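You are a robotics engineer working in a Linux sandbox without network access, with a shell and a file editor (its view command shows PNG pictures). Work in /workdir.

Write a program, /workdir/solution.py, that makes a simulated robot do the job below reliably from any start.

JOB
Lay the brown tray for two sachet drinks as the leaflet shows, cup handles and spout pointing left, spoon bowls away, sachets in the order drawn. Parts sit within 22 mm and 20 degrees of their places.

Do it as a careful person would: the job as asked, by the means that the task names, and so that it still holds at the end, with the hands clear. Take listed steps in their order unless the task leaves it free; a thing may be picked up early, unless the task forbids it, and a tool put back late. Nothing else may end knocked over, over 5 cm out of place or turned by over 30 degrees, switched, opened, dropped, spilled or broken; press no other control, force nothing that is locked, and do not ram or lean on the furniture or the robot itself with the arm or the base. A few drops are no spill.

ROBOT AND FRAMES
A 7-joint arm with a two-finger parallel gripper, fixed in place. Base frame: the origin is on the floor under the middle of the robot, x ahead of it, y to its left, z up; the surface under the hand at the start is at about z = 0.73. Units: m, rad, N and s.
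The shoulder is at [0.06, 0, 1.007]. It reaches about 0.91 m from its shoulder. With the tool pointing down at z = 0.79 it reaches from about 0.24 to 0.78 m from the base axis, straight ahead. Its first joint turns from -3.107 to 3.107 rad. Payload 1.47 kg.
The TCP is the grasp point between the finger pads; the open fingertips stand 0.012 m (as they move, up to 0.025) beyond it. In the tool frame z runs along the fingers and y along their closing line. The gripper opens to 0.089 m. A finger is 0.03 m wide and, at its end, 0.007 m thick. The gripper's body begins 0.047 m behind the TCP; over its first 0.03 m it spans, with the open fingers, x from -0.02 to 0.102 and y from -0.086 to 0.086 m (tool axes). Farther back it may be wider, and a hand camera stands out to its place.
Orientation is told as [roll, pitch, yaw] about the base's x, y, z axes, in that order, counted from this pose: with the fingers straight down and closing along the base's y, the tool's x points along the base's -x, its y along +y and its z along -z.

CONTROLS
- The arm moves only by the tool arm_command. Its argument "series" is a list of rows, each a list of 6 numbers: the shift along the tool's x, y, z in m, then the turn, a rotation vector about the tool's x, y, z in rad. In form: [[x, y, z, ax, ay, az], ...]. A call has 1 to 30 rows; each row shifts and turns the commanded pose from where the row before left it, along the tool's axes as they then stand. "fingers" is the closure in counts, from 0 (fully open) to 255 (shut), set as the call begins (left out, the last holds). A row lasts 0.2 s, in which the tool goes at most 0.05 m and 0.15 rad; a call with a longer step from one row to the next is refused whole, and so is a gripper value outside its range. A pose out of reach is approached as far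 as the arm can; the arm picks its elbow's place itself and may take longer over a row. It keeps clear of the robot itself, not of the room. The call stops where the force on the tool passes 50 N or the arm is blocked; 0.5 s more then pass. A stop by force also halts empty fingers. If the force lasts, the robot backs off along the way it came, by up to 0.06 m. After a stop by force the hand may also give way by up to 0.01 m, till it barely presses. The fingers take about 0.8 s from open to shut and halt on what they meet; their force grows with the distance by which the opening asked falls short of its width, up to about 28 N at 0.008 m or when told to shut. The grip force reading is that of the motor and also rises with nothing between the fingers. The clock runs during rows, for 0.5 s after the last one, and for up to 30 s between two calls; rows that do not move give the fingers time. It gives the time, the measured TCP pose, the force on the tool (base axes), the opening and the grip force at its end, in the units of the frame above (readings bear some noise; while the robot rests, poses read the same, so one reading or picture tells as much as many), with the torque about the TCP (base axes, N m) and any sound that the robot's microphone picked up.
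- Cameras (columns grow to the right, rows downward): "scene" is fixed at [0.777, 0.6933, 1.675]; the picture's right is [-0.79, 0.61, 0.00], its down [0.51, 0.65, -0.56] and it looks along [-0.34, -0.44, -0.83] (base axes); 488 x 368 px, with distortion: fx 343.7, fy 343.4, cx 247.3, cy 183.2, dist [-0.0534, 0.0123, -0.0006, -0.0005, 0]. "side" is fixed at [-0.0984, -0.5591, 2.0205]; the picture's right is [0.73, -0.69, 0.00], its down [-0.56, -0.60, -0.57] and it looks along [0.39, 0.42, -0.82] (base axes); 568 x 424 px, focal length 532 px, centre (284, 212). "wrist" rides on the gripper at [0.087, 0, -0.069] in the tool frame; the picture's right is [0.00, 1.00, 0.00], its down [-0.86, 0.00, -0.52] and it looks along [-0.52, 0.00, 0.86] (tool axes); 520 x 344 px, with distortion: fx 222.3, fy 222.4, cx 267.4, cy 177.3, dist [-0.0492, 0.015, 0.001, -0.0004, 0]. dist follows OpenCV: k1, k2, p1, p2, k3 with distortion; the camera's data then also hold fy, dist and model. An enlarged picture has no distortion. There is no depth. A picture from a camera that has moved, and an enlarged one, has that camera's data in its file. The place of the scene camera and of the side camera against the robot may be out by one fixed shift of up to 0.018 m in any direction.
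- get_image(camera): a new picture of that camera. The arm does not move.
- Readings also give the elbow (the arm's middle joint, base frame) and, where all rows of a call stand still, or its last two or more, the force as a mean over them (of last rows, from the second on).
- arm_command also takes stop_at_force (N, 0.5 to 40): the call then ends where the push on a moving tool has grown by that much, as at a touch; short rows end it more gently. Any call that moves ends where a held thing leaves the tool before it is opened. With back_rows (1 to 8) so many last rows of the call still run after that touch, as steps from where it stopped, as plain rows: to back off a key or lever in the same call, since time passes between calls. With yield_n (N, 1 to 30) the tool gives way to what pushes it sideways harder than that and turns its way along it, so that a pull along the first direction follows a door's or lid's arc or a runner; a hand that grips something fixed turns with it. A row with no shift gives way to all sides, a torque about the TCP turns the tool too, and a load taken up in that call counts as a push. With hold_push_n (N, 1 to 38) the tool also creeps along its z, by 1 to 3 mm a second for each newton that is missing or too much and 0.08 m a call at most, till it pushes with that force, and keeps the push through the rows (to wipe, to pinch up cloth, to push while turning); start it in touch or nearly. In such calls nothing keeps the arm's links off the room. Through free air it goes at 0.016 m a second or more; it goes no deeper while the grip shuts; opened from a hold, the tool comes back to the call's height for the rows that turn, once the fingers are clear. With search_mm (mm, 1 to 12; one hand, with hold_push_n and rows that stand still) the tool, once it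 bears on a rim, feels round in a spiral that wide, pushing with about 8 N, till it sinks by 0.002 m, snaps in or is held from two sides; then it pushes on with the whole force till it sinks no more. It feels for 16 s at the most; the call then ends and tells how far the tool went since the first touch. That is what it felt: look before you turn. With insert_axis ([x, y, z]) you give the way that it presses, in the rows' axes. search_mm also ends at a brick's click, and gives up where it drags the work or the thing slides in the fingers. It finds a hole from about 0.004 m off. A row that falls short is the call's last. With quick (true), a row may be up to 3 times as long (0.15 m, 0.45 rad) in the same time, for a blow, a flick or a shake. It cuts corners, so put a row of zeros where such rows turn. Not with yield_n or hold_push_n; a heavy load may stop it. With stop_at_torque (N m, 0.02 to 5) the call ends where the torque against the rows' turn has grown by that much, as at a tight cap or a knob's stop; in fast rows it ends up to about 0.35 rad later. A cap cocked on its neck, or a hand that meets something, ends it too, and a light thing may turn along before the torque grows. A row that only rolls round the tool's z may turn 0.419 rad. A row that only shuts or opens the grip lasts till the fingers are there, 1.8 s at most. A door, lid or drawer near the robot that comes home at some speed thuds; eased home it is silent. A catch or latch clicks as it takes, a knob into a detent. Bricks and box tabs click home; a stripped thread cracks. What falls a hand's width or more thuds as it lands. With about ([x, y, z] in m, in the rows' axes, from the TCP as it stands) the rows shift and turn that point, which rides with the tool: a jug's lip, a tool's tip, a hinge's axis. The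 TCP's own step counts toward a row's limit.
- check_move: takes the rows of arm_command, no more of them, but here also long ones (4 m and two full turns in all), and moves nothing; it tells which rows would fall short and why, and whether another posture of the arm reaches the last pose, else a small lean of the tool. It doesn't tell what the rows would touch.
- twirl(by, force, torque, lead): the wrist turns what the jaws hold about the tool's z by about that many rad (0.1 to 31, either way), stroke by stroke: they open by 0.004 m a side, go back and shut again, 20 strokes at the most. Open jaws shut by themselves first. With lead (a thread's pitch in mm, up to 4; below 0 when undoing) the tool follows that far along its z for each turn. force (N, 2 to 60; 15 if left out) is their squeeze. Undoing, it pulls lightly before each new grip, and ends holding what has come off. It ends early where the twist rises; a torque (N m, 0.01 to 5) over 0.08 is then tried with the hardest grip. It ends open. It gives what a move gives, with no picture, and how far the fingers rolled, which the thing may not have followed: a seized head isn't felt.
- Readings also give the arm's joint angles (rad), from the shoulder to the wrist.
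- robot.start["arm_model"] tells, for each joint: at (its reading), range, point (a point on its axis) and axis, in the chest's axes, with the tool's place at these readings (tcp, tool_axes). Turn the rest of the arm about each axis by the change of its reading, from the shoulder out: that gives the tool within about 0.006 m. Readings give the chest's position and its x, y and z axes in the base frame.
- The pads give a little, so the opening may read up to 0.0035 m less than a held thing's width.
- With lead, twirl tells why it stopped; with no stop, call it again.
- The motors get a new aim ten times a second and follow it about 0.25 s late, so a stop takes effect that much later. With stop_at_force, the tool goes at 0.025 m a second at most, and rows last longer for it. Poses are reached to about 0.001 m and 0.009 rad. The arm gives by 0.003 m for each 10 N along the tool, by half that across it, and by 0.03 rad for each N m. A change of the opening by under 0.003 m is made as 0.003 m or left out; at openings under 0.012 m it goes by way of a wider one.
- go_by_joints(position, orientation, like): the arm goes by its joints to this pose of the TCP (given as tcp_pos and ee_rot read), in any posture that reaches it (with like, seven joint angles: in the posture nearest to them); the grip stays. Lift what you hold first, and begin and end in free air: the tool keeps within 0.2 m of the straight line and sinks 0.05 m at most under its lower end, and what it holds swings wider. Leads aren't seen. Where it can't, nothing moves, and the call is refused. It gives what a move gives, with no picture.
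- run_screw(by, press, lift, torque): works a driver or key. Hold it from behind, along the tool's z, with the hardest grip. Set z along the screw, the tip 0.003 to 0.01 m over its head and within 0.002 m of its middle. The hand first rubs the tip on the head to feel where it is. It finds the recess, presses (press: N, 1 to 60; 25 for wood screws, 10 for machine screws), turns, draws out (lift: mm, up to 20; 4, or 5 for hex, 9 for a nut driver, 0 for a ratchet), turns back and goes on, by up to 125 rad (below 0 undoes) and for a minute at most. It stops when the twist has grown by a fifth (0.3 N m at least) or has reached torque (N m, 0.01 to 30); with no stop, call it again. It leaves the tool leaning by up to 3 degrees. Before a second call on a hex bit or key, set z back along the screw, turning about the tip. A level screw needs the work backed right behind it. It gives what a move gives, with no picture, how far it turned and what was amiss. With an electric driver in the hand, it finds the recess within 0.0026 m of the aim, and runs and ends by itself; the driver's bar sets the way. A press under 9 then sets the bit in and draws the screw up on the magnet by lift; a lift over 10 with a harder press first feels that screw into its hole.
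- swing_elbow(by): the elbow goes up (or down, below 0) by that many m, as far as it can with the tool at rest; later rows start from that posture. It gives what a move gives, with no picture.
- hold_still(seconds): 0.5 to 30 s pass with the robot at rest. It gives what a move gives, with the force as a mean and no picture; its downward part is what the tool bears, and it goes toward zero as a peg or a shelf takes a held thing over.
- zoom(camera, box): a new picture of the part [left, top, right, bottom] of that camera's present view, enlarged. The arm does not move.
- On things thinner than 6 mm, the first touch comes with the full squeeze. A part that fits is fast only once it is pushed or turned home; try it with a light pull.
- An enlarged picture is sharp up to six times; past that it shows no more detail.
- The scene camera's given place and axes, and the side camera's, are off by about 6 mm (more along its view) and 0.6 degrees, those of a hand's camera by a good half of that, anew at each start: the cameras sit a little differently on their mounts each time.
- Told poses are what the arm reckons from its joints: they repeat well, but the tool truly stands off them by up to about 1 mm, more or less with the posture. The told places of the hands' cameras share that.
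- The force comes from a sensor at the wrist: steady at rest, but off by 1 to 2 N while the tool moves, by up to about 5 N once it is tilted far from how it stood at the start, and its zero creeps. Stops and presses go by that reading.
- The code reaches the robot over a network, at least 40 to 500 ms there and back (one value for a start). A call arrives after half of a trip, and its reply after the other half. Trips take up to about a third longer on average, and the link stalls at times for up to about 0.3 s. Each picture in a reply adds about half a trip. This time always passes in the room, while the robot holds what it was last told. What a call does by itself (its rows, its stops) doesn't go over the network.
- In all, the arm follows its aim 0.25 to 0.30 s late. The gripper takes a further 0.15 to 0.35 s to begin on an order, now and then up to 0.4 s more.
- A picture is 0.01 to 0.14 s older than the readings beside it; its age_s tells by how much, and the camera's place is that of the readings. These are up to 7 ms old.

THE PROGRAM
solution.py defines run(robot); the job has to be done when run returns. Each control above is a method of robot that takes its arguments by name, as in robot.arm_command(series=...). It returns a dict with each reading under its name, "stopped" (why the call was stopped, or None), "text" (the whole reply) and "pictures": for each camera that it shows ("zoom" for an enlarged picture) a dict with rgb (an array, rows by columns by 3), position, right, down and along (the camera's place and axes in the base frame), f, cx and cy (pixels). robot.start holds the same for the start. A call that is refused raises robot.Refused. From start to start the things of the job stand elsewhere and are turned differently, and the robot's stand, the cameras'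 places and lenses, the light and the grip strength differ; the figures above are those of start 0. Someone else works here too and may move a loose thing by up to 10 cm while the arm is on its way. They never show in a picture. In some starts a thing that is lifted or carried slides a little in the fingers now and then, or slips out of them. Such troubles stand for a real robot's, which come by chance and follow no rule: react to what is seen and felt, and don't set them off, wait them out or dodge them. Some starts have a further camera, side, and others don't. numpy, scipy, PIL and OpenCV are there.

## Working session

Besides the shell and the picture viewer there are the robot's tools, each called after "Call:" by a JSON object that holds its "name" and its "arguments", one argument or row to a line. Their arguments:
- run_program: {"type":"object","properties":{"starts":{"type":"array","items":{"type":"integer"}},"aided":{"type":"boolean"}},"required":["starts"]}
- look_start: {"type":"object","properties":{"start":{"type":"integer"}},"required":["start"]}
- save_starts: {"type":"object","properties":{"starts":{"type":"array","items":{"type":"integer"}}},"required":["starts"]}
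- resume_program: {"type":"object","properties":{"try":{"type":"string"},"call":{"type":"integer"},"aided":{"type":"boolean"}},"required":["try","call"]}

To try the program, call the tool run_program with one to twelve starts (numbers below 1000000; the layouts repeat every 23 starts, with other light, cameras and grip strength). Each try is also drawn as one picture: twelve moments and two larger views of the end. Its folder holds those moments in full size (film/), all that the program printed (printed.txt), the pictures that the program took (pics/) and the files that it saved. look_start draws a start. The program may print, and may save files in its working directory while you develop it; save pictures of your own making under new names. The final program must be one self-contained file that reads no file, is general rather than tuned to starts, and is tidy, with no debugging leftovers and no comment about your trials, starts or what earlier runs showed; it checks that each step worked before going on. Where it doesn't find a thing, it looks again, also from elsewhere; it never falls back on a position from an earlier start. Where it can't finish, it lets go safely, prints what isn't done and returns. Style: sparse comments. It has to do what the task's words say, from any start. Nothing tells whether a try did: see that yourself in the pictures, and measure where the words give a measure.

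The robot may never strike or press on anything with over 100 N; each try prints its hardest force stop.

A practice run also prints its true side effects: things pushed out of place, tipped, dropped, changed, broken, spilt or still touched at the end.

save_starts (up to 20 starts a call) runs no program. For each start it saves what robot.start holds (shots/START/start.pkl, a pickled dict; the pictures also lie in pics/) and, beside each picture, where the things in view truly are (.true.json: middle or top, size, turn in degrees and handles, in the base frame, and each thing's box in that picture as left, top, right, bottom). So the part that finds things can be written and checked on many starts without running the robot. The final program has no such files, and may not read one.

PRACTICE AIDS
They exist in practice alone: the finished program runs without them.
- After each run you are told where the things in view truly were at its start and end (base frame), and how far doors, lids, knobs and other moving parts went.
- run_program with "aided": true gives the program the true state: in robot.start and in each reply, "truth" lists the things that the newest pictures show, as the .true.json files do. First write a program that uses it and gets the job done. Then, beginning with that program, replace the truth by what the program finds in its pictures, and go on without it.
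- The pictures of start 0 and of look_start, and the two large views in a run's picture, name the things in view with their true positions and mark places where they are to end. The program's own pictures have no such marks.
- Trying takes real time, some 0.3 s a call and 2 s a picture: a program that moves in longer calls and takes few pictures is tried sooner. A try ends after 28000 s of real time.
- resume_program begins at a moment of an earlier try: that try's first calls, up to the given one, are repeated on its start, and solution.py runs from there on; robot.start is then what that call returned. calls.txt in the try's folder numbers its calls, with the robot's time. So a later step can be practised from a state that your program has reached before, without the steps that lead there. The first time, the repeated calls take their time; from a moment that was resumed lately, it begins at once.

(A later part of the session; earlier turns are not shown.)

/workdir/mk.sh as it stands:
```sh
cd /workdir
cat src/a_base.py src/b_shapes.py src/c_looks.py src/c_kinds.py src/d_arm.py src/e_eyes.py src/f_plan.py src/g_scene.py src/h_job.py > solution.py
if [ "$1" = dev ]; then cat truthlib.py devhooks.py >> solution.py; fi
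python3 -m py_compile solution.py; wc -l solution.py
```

```bash
cd /workdir && sed -n 480,800p solution.py
```

```text
        return not reply.get('stopped')

    def move(self, points, axes=None, step=0.035, **options):
        """Goes straight from point to point; tells whether the tool got there."""
        way = list(zip(points, [self.R] * len(points) if axes is None else axes))
        rows, marks, p, R = [], [], self.p, self.R
        for leg, (p_next, R_next) in enumerate(way):
            spin = rotvec(R.T @ R_next)
            n = int(max(norm(p_next - p) / step, norm(spin) / 0.13)) + 1
            rows += [np.r_[(p_next - p) @ R @ turn(spin * i / n), spin] / n for i in range(n)]
            marks += [(p + (p_next - p) * (i + 0.5) / n, leg) for i in range(n)]
            p, R = p_next, R_next
        calls = np.array_split(np.array(rows), (len(rows) + 29) // 30)
        arrived = all(self.read(self.robot.arm_command(series=series.tolist(), **options)) for series in calls)
        self.trail += way if arrived else way[:min(marks, key=lambda mark: norm(mark[0] - self.p))[1]]
        return arrived

    def back_up(self, keep=1, **options):
        """Goes back the way it came, to the last of the first `keep` poses since it travelled."""
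        self.move(*zip(*self.trail[keep - 1:][::-1]), **options)
        del self.trail[keep:]

    def rise(self):
        self.move([self.p + max(0.05, HOVER - self.p[2]) * UP], step=0.015)

    def feel(self, points, axes=None, force=5, step=0.005):
        """Goes slowly and stops at a touch."""
        return self.move(points, axes, step, stop_at_force=force)

    def grip(self, width):
        counts = int(np.interp(width, [0, 0.0192, 0.044, OPEN], [255, 200, 128, 0]))
        self.read(self.robot.arm_command(series=[[0] * 6] * 2, fingers=counts))
        return self.width

    def swing(self, q):
        (p,), (R,), _, _ = self.model.forward(q[None])
        angles = Rotation.from_matrix(R @ TOOL_DOWN).as_euler('xyz')
        try:
            return self.read(self.robot.go_by_joints(position=p.tolist(), orientation=angles.tolist(), like=q.tolist()))
        except self.robot.Refused:
            return False

    def room(self, q, balls, things, held=None):
        """The clearance of the hand and the forearm in many postures."""
        p, R, joints, _ = self.model.forward(q)
        forearm = np.linspace(joints[:, 3], joints[:, 5], 6, axis=1)
        forearm = np.concatenate([forearm, np.full((len(q), 6, 1), 0.07)], axis=2)
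        return clearance(np.concatenate([posed(balls, p, R), forearm], axis=1), things, held)

    def rate(self, paths, R, balls, things, held=None):
        """For many short paths: a cost that grows as reach and room get tight, and the first postures.

        A part is approached by touch, so there a path that may graze something is a last resort.
        """
        n, k = paths.shape[:2]
        ends = self.model.inverse(paths[:, [0, -1]].reshape(-1, 3), np.repeat(R, 2, axis=0))
        q, reached = ends[0].reshape(n, 2, 7), ends[1].reshape(n, 2).all(axis=1)
        good = np.nonzero(reached & (np.abs(q[:, 0] - q[:, 1]).max(axis=1) < 1.2) & (q[..., 1].min(axis=1) > -0.6))[0]
        balls = np.broadcast_to(balls, (n, *balls.shape[-2:]))[good]
        gap = self.room(q[good, 1], balls, things, held)
        for i in range(k - 1):
            gap = np.minimum(gap, clearance(posed(balls, paths[good, i], R[good]), things, held))
        cost, tightness = np.full(n, np.inf), 3 * np.maximum(0, 1 - gap / 0.008) ** 2 + 9 * (gap < 0)
        cost[good] = np.where(gap > (-0.004 if held else 0), tightness, np.inf) - 10 * gap
        return cost + 0.1 * np.abs(q[:, 0, 6]) + 0.2 * np.abs(q[:, 0, 4]), q[:, 0]

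    def travel(self, q, things):
        """Swings the empty hand to a posture, drawing the arm in on the way where that keeps it clear."""
        balls = hand(self.width)
        wanted = min(0.025, self.room(np.array([self.q, q]), balls, things).min() - 0.003)
        for tuck, stops in itertools.product((0, 0.15, 0.3, 0.5, 0.8), ([(self.q + q) / 2], [self.q, q])):
            stops = [np.r_[s[0], max(s[1] - tuck, min(s[1], -0.4)), s[2:]] for s in stops] if tuck else []
            way = np.linspace([self.q, *stops], [*stops, q], 25).reshape(-1, 7)
            if self.room(way, balls, things).min() > wanted:
                break
        else:
            raise Trouble('no free way for the hand')
        if not all(self.swing(stop) for stop in [*stops, q]):
            raise Trouble('the arm was stopped on its way')
        self.trail = [(self.p, self.R)]

    def carry_way(self, start, R_start, end, R_end, balls, things):
        """A low and free way for a held part that turns it about the vertical; None if there is none."""
        change = Rotation.from_matrix(R_end @ R_start.T).as_quat()
        twist = wrap(2 * np.arctan2(change[2], change[3]))
        rest = rotvec(R_start.T @ rz(-twist) @ R_end)
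        share = np.linspace(0, 1, 21)
        flat = np.array([start, end]) * [1, 1, 0]
        middle = flat.mean(axis=0)
        vias = [[middle]] + [[[x, y, 0] for y in ys] for ys in (middle[1:2], flat[:1, 1], flat[:, 1]) for x in (0.52, 0.45, 0.38)]
        spins = (twist, twist - np.copysign(2 * PI, twist))
        for rise in np.arange(0.04, 0.21, 0.02):
            for via, spin in itertools.product(vias, spins):
                corners = np.vstack([flat[0], via, flat[1]]) + (max(start[2], end[2]) + rise) * UP
                run = np.r_[0, np.cumsum(norm(np.diff(corners, axis=0)) + 1e-4)]
                points = np.column_stack([np.interp(share * run[-1], run, c) for c in corners.T])
                axes = rz(share * spin) @ R_start @ turn(np.outer(share, rest))
                if clearance(posed(balls, points, axes), things).min() < 0.014:
                    continue
                q, reached = self.model.inverse(points, axes)
                if reached.all() and np.abs(np.diff(q, axis=0)).max() < 0.6 and self.room(q, balls, things).min() > 0.01:
                    return points, axes
        return None


# Seeing

class View:
    def __init__(self, picture):
        logs = np.log(cv2.GaussianBlur(picture['rgb'].astype(np.float32), (0, 0), 0.8) + 6)
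        self.colours = logs @ np.float32([[0, 0, 1], [1, -1, -1], [0, 1, 0]])
        self.p, self.R = np.array(picture['position']), np.column_stack([picture[k] for k in ('right', 'down', 'along')])
        self.f, self.centre = picture['f'], np.array([picture['cx'], picture['cy']])


def grid(middle, reach, step):
    """Places on a level around a point."""
    x, y = np.meshgrid(*[np.arange(-r, r + step / 2, step) for r in np.broadcast_to(reach, 2)])
    return middle + np.column_stack([x.ravel(), y.ravel(), 0 * x.ravel()])


def poses(places, axes):
    """Every place with each of the axes."""
    return np.repeat(places, len(axes), axis=0), np.tile(np.float32(axes), (len(places), 1, 1))


class Eyes:
    """Fits the looks of things to pictures."""

    def __init__(self):
        self.mount = np.zeros(6)
        self.table = np.zeros(3, np.float32)
        self.dice = np.random.default_rng(0)

    def project(self, view, points):
        p, R = view.p + view.R @ self.mount[:3], view.R @ turn(self.mount[3:])
        v = (points - p.astype(points.dtype)) @ R.astype(points.dtype)
        return v[..., :2] * (view.f / np.maximum(v[..., 2:], 0.01)) + view.centre.astype(points.dtype)

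    def sample(self, view, points):
        """The colours at rows of points; not a number outside the picture."""
        pixels = self.project(view, np.float32(points))
        return cv2.remap(view.colours, np.float32(pixels), None, cv2.INTER_LINEAR, borderValue=(np.nan,) * 3) - self.table

    def score(self, views, kind, p, R, gap, every=1):
        """For many poses, from 0 to 1: how well the colours, and the steps `gap` to either side of the edges, fit."""
        if len(p) > 20000:
            return np.hstack([self.score(views, kind, *part, gap, every) for part in zip(*(np.array_split(a, 2) for a in (p, R)))])
        tests, spots = kind.edges[::every], kind.patches[::every]
        p, axes = np.float32(p)[:, None], np.float32(R).transpose(0, 2, 1)
        points, normals, inner = tests[:, :3] @ axes + p, tests[:, 3:6] @ axes, spots[:, :3] @ axes + p
        fits = []
        for view in views:
            at = points
            if tests[:, 10].any():
                facing = ((np.float32(view.p) - points) * normals).sum(axis=-1) > 0
                at = points - (facing * tests[:, 10])[..., None] * axes[:, 2:]
            step = (self.sample(view, at - gap * normals) - self.sample(view, at + gap * normals)) * tests[:, 6:9]
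            step = np.where(tests[:, 9] > 0, step.sum(axis=-1), norm(step))
            off = (self.sample(view, inner) - spots[:, 3:6]) / spots[:, 6:]
            fits.append(np.hstack([step / (1 + np.abs(step)), 1 / (1 + (off ** 2).sum(axis=-1) ** 2)]))
        fit = np.nansum(fits, axis=0) / np.maximum(1, np.isfinite(fits).sum(axis=0))
        return fit[:, :len(tests)].mean(axis=1) * (0.2 + 0.8 * fit[:, len(tests):].mean(axis=1))

    def refine(self, views, thing, loose=False):
        """Climbs to the best fit nearby; the thing slides on its level unless it is `loose`."""
        kind, p, R = thing.kind, thing.p, thing.R
        free = [1, 1, loose, loose, loose, kind.turns != ROUND or loose and R[2, 2] < 0.9]
        moves = np.array(list(itertools.product(*[(0, -1, 1) if f else (0,) for f in free])), float)
        gaps = np.array(kind.gaps)
        for gap, step in [*zip(gaps, gaps / 2), (gaps[-1], gaps[-1] / 5)]:
            spins = turn(moves[:, 3:] * step / kind.radius)
            for _ in range(12):
                places = p + R @ kind.middle + step * moves[:, :3] - spins @ R @ kind.middle
                scores = self.score(views, kind, places, spins @ R, float(gap))
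                best = scores.argmax()
                p, R = places[best], spins[best] @ R
                if best == 0:
                    break
        return Thing(kind, p, Rotation.from_matrix(R).as_matrix(), scores[best])

    def search(self, views, kind, p, R, count=3, **options):
        """The best fits that grow from a great many poses, the best first."""
        if len(p) > 600:
            keep = np.argsort(-self.score(views, kind, p, R, kind.gaps[0], every=3))[:np.clip(len(p) // 25, 600, 6000)]
            p, R = p[keep], R[keep]
        scores, found = self.score(views, kind, p, R, kind.gaps[0]), []
        while len(found) < count and np.isfinite(scores.max()):
            best = scores.argmax()
            axes = rz(around(48 if kind in (CUP, POT) else 1)) @ R[best]
            spun = self.score(views, kind, *poses(p[[best]], axes), 0.002)
            found.append(self.refine(views, Thing(kind, p[best], axes[spun.argmax()]), **options))
            scores[(norm(p - p[best]) < 0.012) & (R[:, :, 2] @ R[best, :, 2] > 0.9)] = -np.inf
        return sorted(found, key=lambda thing: -thing.score)

    def roam(self, views, kind, point, reach, twins, n=100000):
        """The best fit in any attitude near a point: of random poses, the better ones are scattered ever more finely."""
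        dice, rests = self.dice, turn(np.array(kind.rests, float))
        R = rz(dice.uniform(0, 2 * PI, n)) @ turn(dice.normal(0, 0.15, (n, 3))) @ dice.choice(rests, n)
        middles = np.r_[point[:2], TABLE + 0.06] + dice.uniform(-1, 1, (n, 3)) * [*np.broadcast_to(reach, 2), 0.06]
        for gap in np.geomspace(0.008, 0.002, 12):
            p = middles - R @ kind.middle
            scores = self.score(views, kind, p, R, float(gap), every=3 if gap > 0.005 else 1)
            scores -= sum(twin.covers(p) for twin in twins) + (p[:, 2] < TABLE - 0.01)
            best = np.repeat(np.argsort(-scores)[:1000], 12)
            middles = middles[best] + dice.normal(0, 0.5 * gap, (len(best), 3))
            R = turn(dice.normal(0, 0.5 * gap / kind.radius, (len(best), 3))) @ R[best]
        return self.refine(views, Thing(kind, middles[0] - R[0] @ kind.middle, R[0]), loose=True)

    def calibrate(self, views, lid):
        """Finds how the camera truly sits on the hand: so that all views agree on where a lid is."""
        middle = lid.kind.middle
        for _ in range(2):
            fits = [self.search([v], lid.kind, *poses(grid(lid.p, 0.02, 0.002), [lid.R]), count=1)[0] for v in views]
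            seen = [(v, self.project(v, fit.world(middle))) for v, fit in zip(views, fits) if fit.score > 0.35]

            def misses(x):
                self.mount, lid.p[:2] = x[:6], x[6:]
                errors = [(self.project(v, lid.world(middle)) - pixel) / v.f / 0.001 for v, pixel in seen]
                return np.r_[np.ravel(errors), x[:3] / 0.006, x[3:6] / 0.008]

            misses(least_squares(misses, np.r_[self.mount, lid.p[:2]], loss='soft_l1', x_scale=0.001).x)
        return len(seen) >= 5


# Choosing how to take a part and how to set it down

@dataclass
class Plan:
    grip: Grip
    posture: np.ndarray
    R: np.ndarray
    approach: np.ndarray
    pull: np.ndarray
    carry: tuple
    lower: tuple
    leave: np.ndarray


def ways_down(kind, grip, goal):
    """Ways to set a part down: the TCP's points and axes, the way out of the open fingers, and a cost."""
    if kind is SPOON and not goal.fallen:
        return spoon_ways_down(grip, goal)
    shifts, tilts = np.zeros((1, 3)), np.eye(3)[None]
    if kind in SACHETS.values() and not goal.fallen:
        # One corner dips into the slot, finds its end, and the sachet then straightens up against it.
        tilts = turn(np.outer([0.28, 0.28, 0.28, 0, 0], Y))
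        shifts = np.array([[26, 0, 34], [26, 0, 22], [32.5, 0, 22], [35.5, 0, 21], [34.3, 0, 0]]) / 1000 - tilts @ (0.0325 * X)
    return [(goal.p + (shifts + tilts @ grip.p) @ F.T, F @ tilts @ grip.R, F @ grip.back, 0.0)
            for F in goal.R @ rz(around(kind.turns))]


def spoon_ways_down(grip, goal):
    """The handle's end meets the tray first; the bowl then comes down on an arc, pivoting between the pads."""
    R = grip.R @ turn(-grip.skew * X)
    p, slope, ways = R @ (grip.p @ grip.R), np.arccos(-R[2, 2]), []
    end = goal.world([-SPOON_HANDLE, 0, 0]) * [1, 1, 0] + (TRAY_FLOOR + 0.005) * UP
    for tilt in np.radians([48, 40, 32, 24, 16]):
        if 0 <= slope - tilt < 1.12:
            F = goal.R @ turn((tilt - slope) * Y)
            rises = np.linspace(max(slope - tilt, 0.06), 0.06, 8)
            arc = end + SPOON_HANDLE * np.column_stack([np.cos(rises), 0 * rises, np.sin(rises)]) @ goal.R.T
            ways.append((arc + F @ p, np.tile(F @ R, (8, 1, 1)), np.zeros(3), slope - tilt))
    return ways


def ways_up(part, p, R):
    """Poses over which the carrying can begin; the part may lean toward the robot as it rises, to stay in reach."""
    pivot = p - 0.09 * part.R[:, 0] if part.kind is SPOON else part.p
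    return [(pivot + F @ (p - pivot), F @ R) for F in tip([0, 0.15, 0.3], azimuth(p))]


def make_plan(arm, part, goal, things, failed):
    """The cheapest way to take the part to its goal, if any; grips like those that have `failed` cost more."""
    kind, grips = part.kind, part.kind.grips
    if kind is SPOON or kind in FALLEN:
        grips = [grip.above(ground(part.p, things), part) for grip in grips]
    others = [t for t in things if t is not part]
    R = part.R @ np.array([g.R for g in grips])
    spots, backs = part.world([g.p for g in grips]), np.array([g.back for g in grips]) @ part.R.T
    hands = np.array([hand(g.opening) for g in grips])
    outside = spots + backs
    hover = outside + np.maximum(0.03, HOVER - outside[:, 2:]) * UP
    approaches = np.stack([hover, (hover + outside) / 2, outside + 0.015 * UP, outside, spots], axis=1)
    costs, postures = arm.rate(approaches, R, hands, things, part)
    costs += [g.cost for g in grips] + 0.1 * np.abs(postures - arm.q).max(axis=1)
    for grip in failed:
        costs += [2 / (1 + 3 * np.linalg.norm(g.R - grip.R)) for g in grips]

    usable = [i for i in np.argsort(costs) if np.isfinite(costs[i])]
    for first in range(0, len(usable), 10):
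        options = [(i, *way) for i in usable[first:first + 10] for way in ways_down(kind, grips[i], goal)]
        if not options:
            continue
        index, lowers, axes, outs, extra = map(np.array, zip(*options))
        leaves = (lowers[:, -1] + outs)[:, None] + np.outer([0.002, 0.03, 0.07], UP)
        paths = np.concatenate([leaves[:, ::-1], lowers[:, :1], lowers[:, -1:]], axis=1)
        total, down = arm.rate(paths, axes[:, -1], np.array([hand(grips[i].release) for i in index]), others)
        total += costs[index] + extra + 0.1 * np.abs(down - postures[index]).max(axis=1)
        for j in [j for j in np.argsort(total) if np.isfinite(total[j])][:6]:
            i = index[j]
            if clearance(posed(hand(grips[i].width), lowers[j], axes[j]), others).min() < 0:
                continue
            load = np.vstack([s.balls() for s in kind.solids])
            load = np.vstack([load, load - [0, 0, kind.sag, 0]])
            load[:, :3] = (load[:, :3] - grips[i].p) @ grips[i].R
            load = np.vstack([hand(grips[i].width), load])
            out = part.R @ grips[i].pull
            pull = spots[i] + (out if unit(out + 1e-9)[2] > 0.7 else norm(out) * UP)
            for start in ways_up(part, pull, R[i]):
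                carry = arm.carry_way(*start, lowers[j, 0], axes[j, 0], load, others)
                if carry:
                    return Plan(grips[i], postures[i], R[i], approaches[i], pull, carry, (lowers[j], axes[j]), leaves[j, 0])
    return None


# Keeping track of the things

GLIMPSED, FOUND, SURE = 0.18, 0.28, 0.45
# The three sachets in the leaflet's picture of the finished tray, from the left, and the colours printed for the flavours
DRAWN_AT = np.array([[0, 144, 114.5], [0, 133.5, 111.5], [0, 123, 109]]) / 1000 @ turn(-LEAFLET_LEAN * Y)
```

```bash
cd /workdir && sed -n 800,1221p solution.py
```

```text
DRAWN_AT = np.array([[0, 144, 114.5], [0, 133.5, 111.5], [0, 123, 109]]) / 1000 @ turn(-LEAFLET_LEAN * Y)
PRINTED = {'orange': (-0.53, -0.13, 0.29), 'lemon': (-0.25, -0.4, 0.03), 'berry': (-0.84, 0.61, 0.21)}


class Scene:
    def __init__(self, robot, arm):
        self.robot, self.arm, self.eyes = robot, arm, Eyes()
        self.lens = View(robot.start['pictures']['wrist'])
        self.eye, self.eye_axes = (self.lens.p - arm.p) @ arm.R, arm.R.T @ self.lens.R
        self.things = []

    def all(self, kind):
        return sorted((t for t in self.things if t.kind is kind), key=lambda t: -t.p[1])

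    def riders(self, base):
        return [t for t in self.things if base.kind in t.kind.seats and base.covers(t.p) and t.p[2] > base.p[2] + 0.002]

    def snap(self, point, radius):
        """An enlarged picture around a point, from where the hand is."""
        v = ((point - self.arm.p) @ self.arm.R - self.eye) @ self.eye_axes
        scale, size = self.lens.f / max(v[2], 0.05), np.array(self.lens.colours.shape[1::-1])
        half = np.clip(1.1 * radius * scale / size[1], 0.085, 0.3) * size
        middle = np.clip(scale * v[:2] + self.lens.centre, half, size - half)
        reply = self.robot.zoom(camera='wrist', box=np.r_[middle - half, middle + half].astype(int).tolist())
        return View(reply['pictures']['zoom'])

    def aim(self, point, distance=0.3, slant=0.0, towards=(0.0,), sides=around(12)):
        """Brings the camera over a point, looking down or with a slant to one of some headings, as near as it can."""
        ray = self.eye_axes @ unit(np.array([0, -0.35, 1]))
        leans = np.array([0, 0.15, 0.3, 0.45, 0.6, 0.75, -0.15, -0.3])
        wanted = np.array([tip(slant, way) @ tool(side, np.arccos(ray[2]), side) for way in towards for side in sides])
        R = (tip(leans, azimuth(point - self.arm.model.shoulder))[:, None] @ wanted).reshape(-1, 3, 3)
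        for stretch in (1, 1.3, 0.8, 1.6):
            p = point - R @ (self.eye + stretch * distance * ray)
            cost, q = self.arm.rate(p[:, None], R, hand(self.arm.width) + [0, 0, 0, 0.02], self.things)
            cost += 6 * np.repeat(np.abs(leans), len(wanted)) + 0.2 * np.abs(q - self.arm.q).max(axis=1)
            if np.isfinite(cost.min()):
                return self.arm.travel(q[cost.argmin()], self.things)
        raise Trouble('no place to look from')

    def look(self, point, radius, *aiming, **options):
        self.aim(point, *aiming, **options)
        return self.snap(point, radius)

    def sweep(self, shift=0.0):
        """Views of the whole table, each with the point in its middle."""
        points = [np.array([0.54 + shift / 3, y + shift, TABLE]) for y in (0.56, 0.28, 0, -0.28, -0.56)]
        return [(self.look(point, 0.3, 0.58, sides=(PI / 2, -PI / 2)), point) for point in points]

    def resting(self, thing, middle, reach):
        """The poses near a point in which a thing may rest: on the table, or on or in another thing."""
        kind, places = thing.kind, grid(np.r_[middle[:2], TABLE], reach, 1.15 * thing.kind.gaps[0])
        free = np.ones(len(places), bool)
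        for other in sorted(self.things, key=lambda t: t.p[2]):
            if other.kind in kind.seats:
                places[other.covers(places), 2] = other.p[2] + kind.seats[other.kind]
            elif other is not thing and kind not in other.kind.seats:
                free &= ~other.covers(places)
        for tray in self.all(TRAY):
            free &= np.abs(places[:, 1] - tray.p[1]) < 0.7
        if kind is not SPOON:
            return poses(places[free], rz(np.array(kind.yaws)))
        lying = poses(places[free] + 0.01 * UP, rz(kind.yaws) @ turn(-0.055 * Y))
        yaws = np.tile(around(90), 3)
        bowls = self.all(BEAKER)[0].p + np.repeat([0.047, 0.052, 0.057], 90)[:, None] * heading(yaws) + 0.125 * UP
        return np.vstack([lying[0], bowls]), np.vstack([lying[1], np.float32(rz(yaws) @ turn(-0.96 * Y))])

    def search(self, views, thing, middle, reach):
        """Fits for a thing near a point, save those that are its twin."""
        p, R = self.resting(thing, middle, reach)
        fits = self.eyes.search(views, thing.kind, p, R, loose=thing.kind is SPOON) if len(p) else []
        if thing.fallen:
            fits.append(self.eyes.roam(views, FALLEN.get(thing.kind, thing.kind), middle, reach, self.twins(thing)))
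            fits[-1].score -= 0.08 * (thing.kind not in FALLEN)
        return [fit for fit in fits if self.apart(fit, thing)]

    def twins(self, thing):
        return [twin for twin in self.all(thing.kind) if twin is not thing]

    def apart(self, fit, thing):
        return not any(twin.covers(fit.p) for twin in self.twins(thing))

    def candidates(self, sweep, thing):
        fits = [fit for view, point in sweep for fit in self.search([view], thing, point, (0.38, 0.2))]
        if thing.kind in (TRAY, LEAFLET):
            fits = [self.eyes.refine([view for view, _ in sweep], fit) for fit in fits]
        fits.sort(key=lambda fit: -fit.score)
        return [fit for i, fit in enumerate(fits) if all(norm(fit.p - better.p) > 0.05 for better in fits[:i])]

    def fit(self, views, thing, guess):
        """The pose that the views bear out best. A thing is taken to have stayed, and to stand level, unless they object."""
        fits = [self.eyes.refine(views, guess, loose=thing.kind is SPOON)]
        fits[0].score *= self.apart(fits[0], thing)
        if thing.kind is not SPOON or fits[0].score < SURE:
            fits += self.search(views, thing, guess.p, 0.12)
        for fit in fits:
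            fit.score += 0.05 * fit.near(guess, 0.012, 0.3)
        best = max(fits, key=lambda fit: fit.score)
        if thing.kind is SPOON:
            return self.face(views, best)
        if thing.kind.grips:
            tilted = self.eyes.refine(views, best, loose=True)
            tilted.score -= 0.05 if thing.kind in (POT_LID, BOWL_LID) else 0.15
            if tilted.score > best.score and (tilted.R[2, 2] < np.cos(0.06) or tilted.p[2] > best.p[2] + 0.002):
                return tilted
        return best

    def face(self, views, spoon):
        """Turns a spoon's fit over if need be.

        Hollow side up, a leaning spoon's tip is darker than its neck, and a lying spoon's rim is well off the ground.
        """
        ends = spoon.world([[(x, y, 0) for y in (-0.003, 0, 0.003)] for x in (0.021, -0.021)])
        at_tip, at_neck = self.eyes.sample(views[0], ends)[..., 0].mean(axis=1)
        hollow_up = at_tip < at_neck if spoon.R[2, 0] > 0.5 else spoon.p[2] > ground(spoon.p, self.things) + 0.0055
        if hollow_up == (spoon.R[2, 2] > 0):
            return spoon
        return self.eyes.refine(views, Thing(SPOON, spoon.p, spoon.R @ turn(PI * X)), loose=True)

    def settle(self, thing, fit):
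        """Takes on a new pose; what stands on the thing or in it goes along."""
        change = rz(thing.offset(fit)[1])
        for rider in self.riders(thing):
            rider.p, rider.R = fit.p + change @ (rider.p - thing.p), change @ rider.R
        thing.p, thing.R, thing.score = fit.p, fit.R, fit.score

    def examine(self, thing, guess):
        """The best fit from two sides, near where a thing may be."""
        kind = thing.kind
        radius, distance = (0.26, 0.55) if kind is TRAY else (0.11, 0.3)
        slants = (0.35, 0.7) if kind in SACHETS.values() else (0, 0.3 if kind is TRAY else 0.55)
        for _ in range(3):
            point = guess.world(kind.middle)
            facing = azimuth(point) if len(kind.yaws) == 1 else guess.yaw + PI / 2 * (kind in (RACK, HOLDER))
            views = [self.look(point, radius, distance, slant, facing + np.array([PI, -PI]) / 2) for slant in slants]
            fit = self.fit(views, thing, guess)
            if fit.score < GLIMPSED or fit.near(guess, 0.05, 0.6):
                break
            guess = fit
        if self.riders(thing) and fit.near(thing, 0.012, 0.3):
            fit.score += FOUND - GLIMPSED
        return fit

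    def inspect(self, thing):
        """Brings a thing's pose up to date. Where it is gone it may have fallen, and the whole table is searched for it."""
        best = self.examine(thing, thing)
        if best.score < (SURE if thing.fallen else FOUND):
            thing.score, thing.fallen = 0.0, bool(thing.kind.grips)
            afar = (guess for shift in (0.1, -0.1) for guess in self.candidates(self.sweep(shift), thing)[:3])
            for guess in itertools.chain([thing], afar):
                best = max(best, self.examine(thing, guess), key=lambda fit: fit.score)
                if best.score > SURE:
                    break
        if best.score < FOUND:
            raise Trouble(f'the {thing.kind.name} is nowhere to be seen')
        if not (thing.kind is TRAY and best.near(thing, 0.005, 0.02)):
            self.settle(thing, best)

    def still_there(self, part):
        """A last look with the fingers round the part. Spoons and sachets show too little from there."""
        if part.kind is SPOON or part.kind in SACHETS.values():
            return True
        view = self.snap(part.world(part.kind.middle), 0.08)
        best = self.eyes.search([view], part.kind, *poses(grid(part.p, 0.036, 0.003), [part.R]))[0]
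        return best.score > 0.2 and norm(best.p - part.p) < 0.005

    def survey(self, shift):
        """Finds every thing from afar, sets the camera's place right, then looks at each thing from near by."""
        sweep = self.sweep(shift)
        self.things, self.eyes = [], Eyes()
        bare = np.vstack([grid([0.55, y, TABLE], (0.25, 0.12), 0.01) for y in (-0.38, 0.38)])
        self.eyes.table = np.nanmedian(np.hstack([self.eyes.sample(view, bare[None]) for view, _ in sweep])[0], axis=0)
        for kind in (TRAY, LEAFLET, CUP, CUP, SAUCER, SAUCER, POT_LID, BOWL_LID, POT, RACK, BEAKER, BOWL, HOLDER):
            fits = self.candidates(sweep, Thing(kind, np.zeros(3), np.eye(3)))
            if not fits or kind in (TRAY, LEAFLET) and fits[0].score < GLIMPSED:
                raise Trouble(f'the {kind.name} is nowhere to be seen')
            self.things.append(fits[0])
        (lid,), (beaker,), (holder,) = map(self.all, (BOWL_LID, BEAKER, HOLDER))
        self.calibrate(lid)
        for thing in self.things[:2]:
            self.settle(thing, self.eyes.refine([view for view, _ in sweep], thing))
        for thing in self.things[2:]:
            self.inspect(thing)
        for kind, base in [(SPOON, beaker), (SPOON, beaker), *((kind, holder) for kind in SACHETS.values())]:
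            self.things.append(Thing(kind, base.p + (0.1 if kind is SPOON else 0.004) * UP, base.R))
            self.inspect(self.things[-1])

    def calibrate(self, lid):
        for _ in range(3):
            self.inspect(lid)
            lid.p[2], lid.R = TABLE, np.eye(3)
            point, views = lid.world(lid.kind.middle), []
            outward = azimuth(point)
            for side, aside, distance, slant in ((0, 0, 0.45, 0), (0, 0, 0.28, 0.6), (0, 0, 0.28, -0.6), (0, 0.09, 0.25, 0),
                                                 (0, -0.09, 0.25, 0), (2.1, 0.09, 0.25, 0), (2.1, -0.09, 0.25, 0),
                                                 (-2.1, 0.09, 0.25, 0), (-2.1, -0.09, 0.25, 0)):
                with suppress(Trouble):
                    self.aim(point + aside * heading(outward + side + PI / 2), distance, slant, [outward + PI / 2], [outward + side])
                    views.append(self.snap(point, 0.05))
            if self.eyes.calibrate(views, lid):
                return
        raise Trouble('the camera could not be calibrated')

    def read_leaflet(self):
        """The flavours in the order drawn, from the left."""
        leaflet = self.all(LEAFLET)[0]
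        shifts = grid(np.zeros(3), 0.012, 0.001)[:, ::-1] @ turn(-LEAFLET_LEAN * Y)
        spots, orders = leaflet.world(DRAWN_AT + shifts[:, None]), list(itertools.permutations(PRINTED))
        for slant, aside in ((0.5, 0), (0.7, 0.4), (0.7, -0.4), (0.3, 0)):
            view = self.look(leaflet.world(DRAWN_AT[1]), 0.05, slant=slant, towards=[leaflet.yaw + aside])
            colours = self.eyes.sample(view, spots)
            misfits = [np.nanmin(norm((colours - [PRINTED[f] for f in order]) * [0.2, 1, 2]).sum(axis=1)) for order in orders]
            best, second = np.argsort(misfits)[:2]
            if misfits[best] < 0.75 * misfits[second]:
                return orders[best]
        raise Trouble('the leaflet could not be read')


# The job

@dataclass(eq=False)
class Step:
    """A part belongs at `spot` (mm ahead, to the left and up) from its base, turned by `yaw` against the tray."""
    stage: int
    name: str
    part: Thing
    base: Thing
    spot: tuple
    yaw: float = 0.0
    tries: int = 0
    troubles: int = 0
    failures: list = field(default_factory=list)


class Job:
    def __init__(self, robot):
        self.robot, self.arm = robot, Arm(robot)
        self.scene = Scene(robot, self.arm)
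        self.steps, self.spots = [], []

    def list_steps(self):
        """The leaflet's second and third steps. A spoon that is easy to lay goes to the tight place by the rim."""
        scene = self.scene
        (tray,), (rack,), (pot,), (bowl,) = map(scene.all, (TRAY, RACK, POT, BOWL))
        saucers, cups = scene.all(SAUCER), scene.all(CUP)
        spoons = sorted(scene.all(SPOON), key=lambda spoon: -spoon.R[2, 2])
        sachets = [scene.all(SACHETS[flavour])[0] for flavour in scene.read_leaflet()]
        return [Step(2, 'right spoon', spoons[0], tray, (14, -176, 15)),
                Step(2, 'left spoon', spoons[1], tray, (14, 34, 15)),
                Step(2, 'left saucer', saucers[0], tray, (-58, 137, 5)),
                Step(2, 'right saucer', saucers[1], tray, (-58, -73, 5)),
                Step(2, 'sugar bowl', bowl, tray, (95, -172, 5)),
                Step(2, 'pot', pot, tray, (88, -45, 5), PI / 2),
                Step(2, 'rack', rack, tray, (86, 143, 5)),
                Step(3, 'left cup', cups[0], saucers[0], (0, 0, 5), PI / 2),
                Step(3, 'right cup', cups[1], saucers[1], (0, 0, 5), PI / 2),
                Step(3, 'sugar lid', scene.all(BOWL_LID)[0], bowl, (0, 0, 49)),
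                Step(3, 'pot lid', scene.all(POT_LID)[0], pot, (0, 0, 86)),
                *(Step(3, sachet.kind.name, sachet, rack, (0, 32 - 32 * i, 4)) for i, sachet in enumerate(sachets))]

    def goal(self, step):
        facing = self.scene.all(TRAY)[0].yaw
        if step.base.kind is RACK:
            facing += wrap(step.base.yaw - facing, PI)
        return Thing(step.part.kind, step.base.p + rz(facing) @ step.spot / 1000, rz(facing + step.yaw))

    def stopovers(self, part):
        """Where a part can be put for a better grip: back in the beaker or holder, or on the roomiest bare spot."""
        kind, others = part.kind, [t for t in self.scene.things if t is not part and t.kind is not TRAY]
        (beaker,), (holder,) = map(self.scene.all, (BEAKER, HOLDER))
        if kind in FALLEN:
            for slot in holder.world([(0, y, 0.004) for y in (-0.032, 0.032, 0)]):
                if all(norm(t.p - slot) > 0.015 for t in [*others, part] if t is not holder):
                    yield Thing(kind, slot, holder.R)
        if kind is SPOON and part.R[2, 2] < 0:
            for roll, yaw in itertools.product((0, PI), (PI, PI / 2, -PI / 2)):
                R = rz(yaw) @ turn(-1.3 * Y) @ turn(roll * X)
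                yield Thing(kind, beaker.p + R[:, 0] * [0.12, 0.12, 0.195], R, fallen=True)
        spot = max(self.spots, key=lambda p: min(0.15, *(norm((t.p - p)[:2]) for t in others)) - 0.05 * norm(part.p - p))
        for yaw, (height, attitude) in itertools.product((PI / 2, -PI / 2, 0, PI), kind.lies):
            R = rz(azimuth(spot) + PI + yaw) @ attitude
            yield Thing(kind, spot + height * UP - R @ kind.middle * [1, 1, 0], R, fallen=True)

    def route(self, step, failed):
        """A plan to the part's place, or else to a stopover from where it can go on; and where that plan ends."""
        part, goal, things = step.part, self.goal(step), self.scene.things
        if self.scene.riders(part):
            raise Trouble('something rests on it')
        if plan := make_plan(self.arm, part, goal, things, failed):
            return plan, goal
        onward = [goal]
        for stop in self.stopovers(part) if part.fallen or step.troubles > 2 else ():
            there = [stop if t is part else t for t in things]
            if part.kind is SPOON or any(make_plan(self.arm, stop, target, there, []) for target in onward):
                if plan := make_plan(self.arm, part, stop, things, failed):
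                    return plan, stop
                onward += [stop] * (not stop.fallen)
        raise Trouble('no way to move it')

    def sits(self, step):
        part, goal = step.part, self.goal(step)
        slack, rise, tilt = (0.005, 0.003, 0.07) if part.kind in (POT_LID, BOWL_LID) else (0.014, 0.008, 0.25)
        slack += 0.005 * bool(self.scene.riders(part))
        level = part.p[2] - goal.p[2] < rise and part.R[2, 2] > np.cos(tilt)
        return part.score > 0 and level and part.near(goal, slack, 0.24)

    def take(self, part, plan, check):
        arm, grip = self.arm, plan.grip
        arm.grip(grip.opening)
        arm.travel(plan.posture, self.scene.things)
        arm.feel(plan.approach[2:], [plan.R] * 3, step=0.004)
        if norm(arm.p - plan.approach[-1]) > 0.004:
            trouble = 'the fingers met something'
        elif check and not self.scene.still_there(part):
            trouble = 'it has been moved'
        elif not grip.holds(arm.grip(0)) or arm.width > grip.width + 0.006:
            trouble = 'the grip missed'
            arm.grip(grip.opening)
        else:
            return
        arm.back_up(step=0.01)
        raise Trouble(trouble)

    def bring(self, part, plan, goal):
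        """Carries the held part over and sets it down by touch; where its way is barred, it is put back."""
        arm, taken = self.arm, len(self.arm.trail)
        (points, axes), (lower, lower_axes) = plan.carry, plan.lower
        legs = np.array_split(np.arange(1, len(points)), 4 if part.kind.sag else 1)
        if (arm.move([plan.pull, points[0]], [plan.R, axes[0]], step=0.015)
                and all(plan.grip.holds(arm.width) and arm.move(points[leg], axes[leg]) for leg in legs)
                and arm.feel([lower[0] + (0.012 + part.kind.sag) * UP], lower_axes[:1])):
            arm.feel(lower, lower_axes, force=18 if part.kind in (SAUCER, CUP) else 7, step=0.003)
        arrived = norm(arm.p - lower[-1]) < 0.015
        if arm.width < EMPTY or not (arrived or plan.grip.holds(arm.width)):
            self.lost(part, plan)
        if not arrived:
            arm.back_up(min(taken + 2, len(arm.trail)), step=0.02)
            arm.back_up(taken, step=0.004, stop_at_force=7)
            arm.grip(plan.grip.opening)
            arm.back_up(step=0.01)
            raise Trouble('its way was barred')
        arm.grip(plan.grip.release)
        arm.move([plan.leave + arm.p - lower[-1]], step=0.008)
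        arm.rise()
        part.p, part.R, part.score, part.fallen = goal.p, goal.R, 0.0, goal.fallen

    def lost(self, part, plan):
        """Notes where a part has slipped; if it still hangs by an edge, it is let down there."""
        arm, grip = self.arm, plan.grip
        carried = arm.R @ grip.R.T
        part.p, part.score, part.fallen = np.r_[(arm.p - carried @ grip.p)[:2], TABLE], 0.0, True
        hanging = arm.width > EMPTY
        if hanging:
            arm.feel([np.r_[arm.p[:2], plan.approach[-1, 2] + 0.01]], force=7)
        arm.grip(grip.opening)
        if hanging:
            arm.feel([arm.p + carried @ grip.back])
        arm.rise()
        raise Trouble('it slipped in the fingers')

    def lay(self, step):
        scene, part = self.scene, step.part
        scene.inspect(step.base)
        if part.kind is SPOON:
            for neighbour in scene.all(BEAKER) + scene.all(SPOON):
                if neighbour is not part and norm((neighbour.p - part.p)[:2]) < 0.07:
                    scene.inspect(neighbour)
        scene.inspect(part)
        if self.sits(step):
            return
        failed = [grip for p, grip in step.failures if norm(p - part.p) < 0.004]
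        plan, goal = self.route(step, failed)
        step.failures.append((part.p, plan.grip))
        self.take(part, plan, check=not failed)
        self.bring(part, plan, goal)
        scene.inspect(part)

    def undone(self):
        return [step for step in self.steps if not self.sits(step)]

    def next_step(self):
        """Stage by stage; within a stage, a part that will not go now gets further turns after the others."""
        undone = self.undone()
        ready = [step for step in undone if step.tries < 12 and not any(other.part is step.base for other in undone)]
        return min(ready, key=lambda step: (step.stage, step.troubles // 3), default=None)

    def prepare(self):
        for shift in (0, 0.1, -0.1):
            try:
                self.scene.survey(shift)
                self.steps = self.list_steps()
                self.spots = [t.p + 0.005 * UP * (t.kind is TRAY) for t in self.scene.things if t.kind in (TRAY, SAUCER, CUP)]
                return
            except Trouble as trouble:
                print(f'Survey: {trouble}')
        raise Trouble('nothing is laid')

    def finish(self):
        """Works through the steps, then looks at everything once more and mends what is amiss."""
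        while self.next_step():
            while step := self.next_step():
                step.tries += 1
                try:
                    self.lay(step)
                except Trouble as trouble:
                    step.troubles += 1
                    print(f'{step.name}: {trouble}')
            for thing in self.scene.all(TRAY) + [step.part for step in self.steps if self.sits(step)]:
                with suppress(Trouble):
                    self.scene.inspect(thing)
        if self.undone():
            raise Trouble('not laid: ' + ', '.join(step.name for step in self.undone()))


def run(robot):
    job = Job(robot)
    try:
        job.prepare()
        job.finish()
        print('The tray is laid.')
    except Trouble as trouble:
        print(f'Not finished: {trouble}')
```

```bash
cd /workdir && cp -r src src_v5 && cp solution.py cand_v5.py && sh mk.sh dev && cat devhooks.py | head -80
```

```text
1318 solution.py


import pickle, time
np.set_printoptions(precision=1, suppress=True, linewidth=170)
LOG, SHOTS, DEV = [], [], dict(t=0, truth=[], tag='', calls=0)
def log(*a): LOG.append('%4.0f #%d ' % (DEV['t'], DEV['calls']) + ' '.join(map(str, a)))
def say(*a): log(*a); _print(*a)
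_print = print
def print(*a): say(*a)
class Spy:
    def __init__(s, r):
        s.r = r; s.start = dict(r.start); s.Refused = r.Refused
        if 'wrist' not in s.start.get('pictures', {}): s.start['pictures'] = r.get_image(camera='wrist')['pictures']
    def __getattr__(s, name):
        def call(**k):
            o = getattr(s.r, name)(**k); DEV['t'] = o.get('t', DEV['t']); DEV['calls'] += 1
            if name == 'zoom':
                pic = dict(o['pictures']['zoom']); pic['jpg'] = cv2.imencode('.jpg', pic.pop('rgb')[..., ::-1], [1, 97, cv2.IMWRITE_JPEG_SAMPLING_FACTOR, cv2.IMWRITE_JPEG_SAMPLING_FACTOR_444])[1]
                DEV['truth'] = [x for x in (from_truth(t) for t in o.get('truth', []) if 'centre' in t) if x]
                a = DEV['job'].arm
                SHOTS.append(dict(tag=DEV['tag'], pic=pic, truth=o.get('truth', []), p=a.p, R=a.R, call=DEV['calls']))
            if o.get('sound'): say('   sound', DEV['tag'], o['sound'])
            if o.get('stopped'): log('      stopped', o['stopped'][:90], 'w %.1f' % (o['width'] * 1e3))
            return o
        return call
def err(f):
    ts = [t for t in DEV['truth'] if t.kind is f.kind]
    if not ts: return 0, ''
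    t = min(ts, key=lambda t: norm(t.p - f.p)); a = 0 if f.kind.turns == ROUND else np.degrees(wrap(f.yaw - t.yaw, 2 * PI / f.kind.turns))
    return max(norm(f.p - t.p) * 1e3 / (2 if f.kind is SPOON else 1), abs(a) / 2), 'err %s yaw %.0f truetilt %s' % ((f.p - t.p) * 1e3, a, t.tilt)
_fit = Scene.fit
def fit(self, views, thing, guess):
    t0 = time.process_time(); f = _fit(self, views, thing, guess); e, txt = err(f)
    SHOTS[-1]['fit'] = dict(kind=thing.kind.name, guess=(guess.p, guess.R), fit=(f.p, f.R, f.score), things=[(t.kind.name, t.p, t.R) for t in self.things], me=self.things.index(thing), mount=self.eyes.mount.copy(), table=self.eyes.table)
    (say if f.score < 0.2 or (e > 6 and len(SHOTS) > 8 and not thing.fallen) else log)('  fit[%d]' % (len(SHOTS) - 1), thing.kind.name, '%.2f' % f.score, 'at', f.p * 1e3, 'moved', (f.p - guess.p) * 1e3, 'yaw %.0f tilt %.0f' % (np.degrees(f.yaw), np.degrees(np.arccos(min(1, f.R[2, 2])))), txt, 'cpu %.1f' % (time.process_time() - t0))
    return f
Scene.fit = fit
_cal = Eyes.calibrate
def cal(self, views, lid):
    ok = _cal(self, views, lid); log('calib', ok, len(views), self.mount * 1e3, err(lid)[1]); return ok
Eyes.calibrate = cal
_sweep = Scene.sweep
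def sweep(self, shift=0.0):
    (say if shift else log)('SWEEP', shift, DEV['tag']); return _sweep(self, shift)
Scene.sweep = sweep
_lay = Job.lay
def lay(self, step):
    DEV['tag'] = step.name; log('LAY', step.name); _lay(self, step); g = self.goal(step)
    (log if self.sits(step) else say)('   stop' if step.part.fallen else '   end', step.name, (step.part.p - g.p) * 1e3, 'yaw %.0f tilt %.0f' % (np.degrees(wrap(step.part.yaw - g.yaw)), np.degrees(np.arccos(min(1, step.part.R[2, 2])))), self.sits(step))
Job.lay = lay
_plan = make_plan
def make_plan(arm, part, goal, things, failed):
    DEV.setdefault('plans', []).append(dict(q=arm.q, things=[(t.kind.name, t.p, t.R) for t in things], me=things.index(part), goal=(goal.p, goal.R), call=DEV['calls']))
    t0 = time.process_time(); p = _plan(arm, part, goal, things, failed)
    if not p: log('   no plan', goal.p * 1e3, 'cpu %.1f' % (time.process_time() - t0)); return p
    log('   plan[%d] tilt %.0f open %.0f cost %.1f skew %s h %.2f cpu %.1f' % (len(DEV['plans']) - 1, np.degrees(np.arccos(min(1, -p.R[2, 2]))), p.grip.opening * 1e3, p.grip.cost, p.grip.skew, p.carry[0][0, 2], time.process_time() - t0)); DEV['plan'] = p
    return p
_grip = Arm.grip
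def grip(self, width):
    before = self.width; w = _grip(self, width)
    if width == 0: log('   shut %.1f' % (w * 1e3))
    elif 'plan' in DEV and norm(self.p - DEV['plan'].lower[0][-1]) < 0.04: log('   set', (self.p - DEV['plan'].lower[0][-1]) * 1e3, 'w %.1f' % (before * 1e3))
    return w
Arm.grip = grip
_init = Job.__init__
def init(self, robot): _init(self, robot); DEV['job'] = self
Job.__init__ = init
_run = run
def run(robot):
    t0 = time.time()
    try: _run(Spy(robot))
    finally:
        say('t %.0f calls %d pics %d cpu %.0f real %.0f' % (DEV['t'], DEV['calls'], len(SHOTS), time.process_time(), time.time() - t0))
        open('log.txt', 'w').write('\n'.join(LOG) + '\n'); st = {k: v for k, v in robot.start.items() if k != 'pictures'}
        pickle.dump(dict(shots=SHOTS, plans=DEV.get('plans'), start=st), open('shots.pkl', 'wb'))
```

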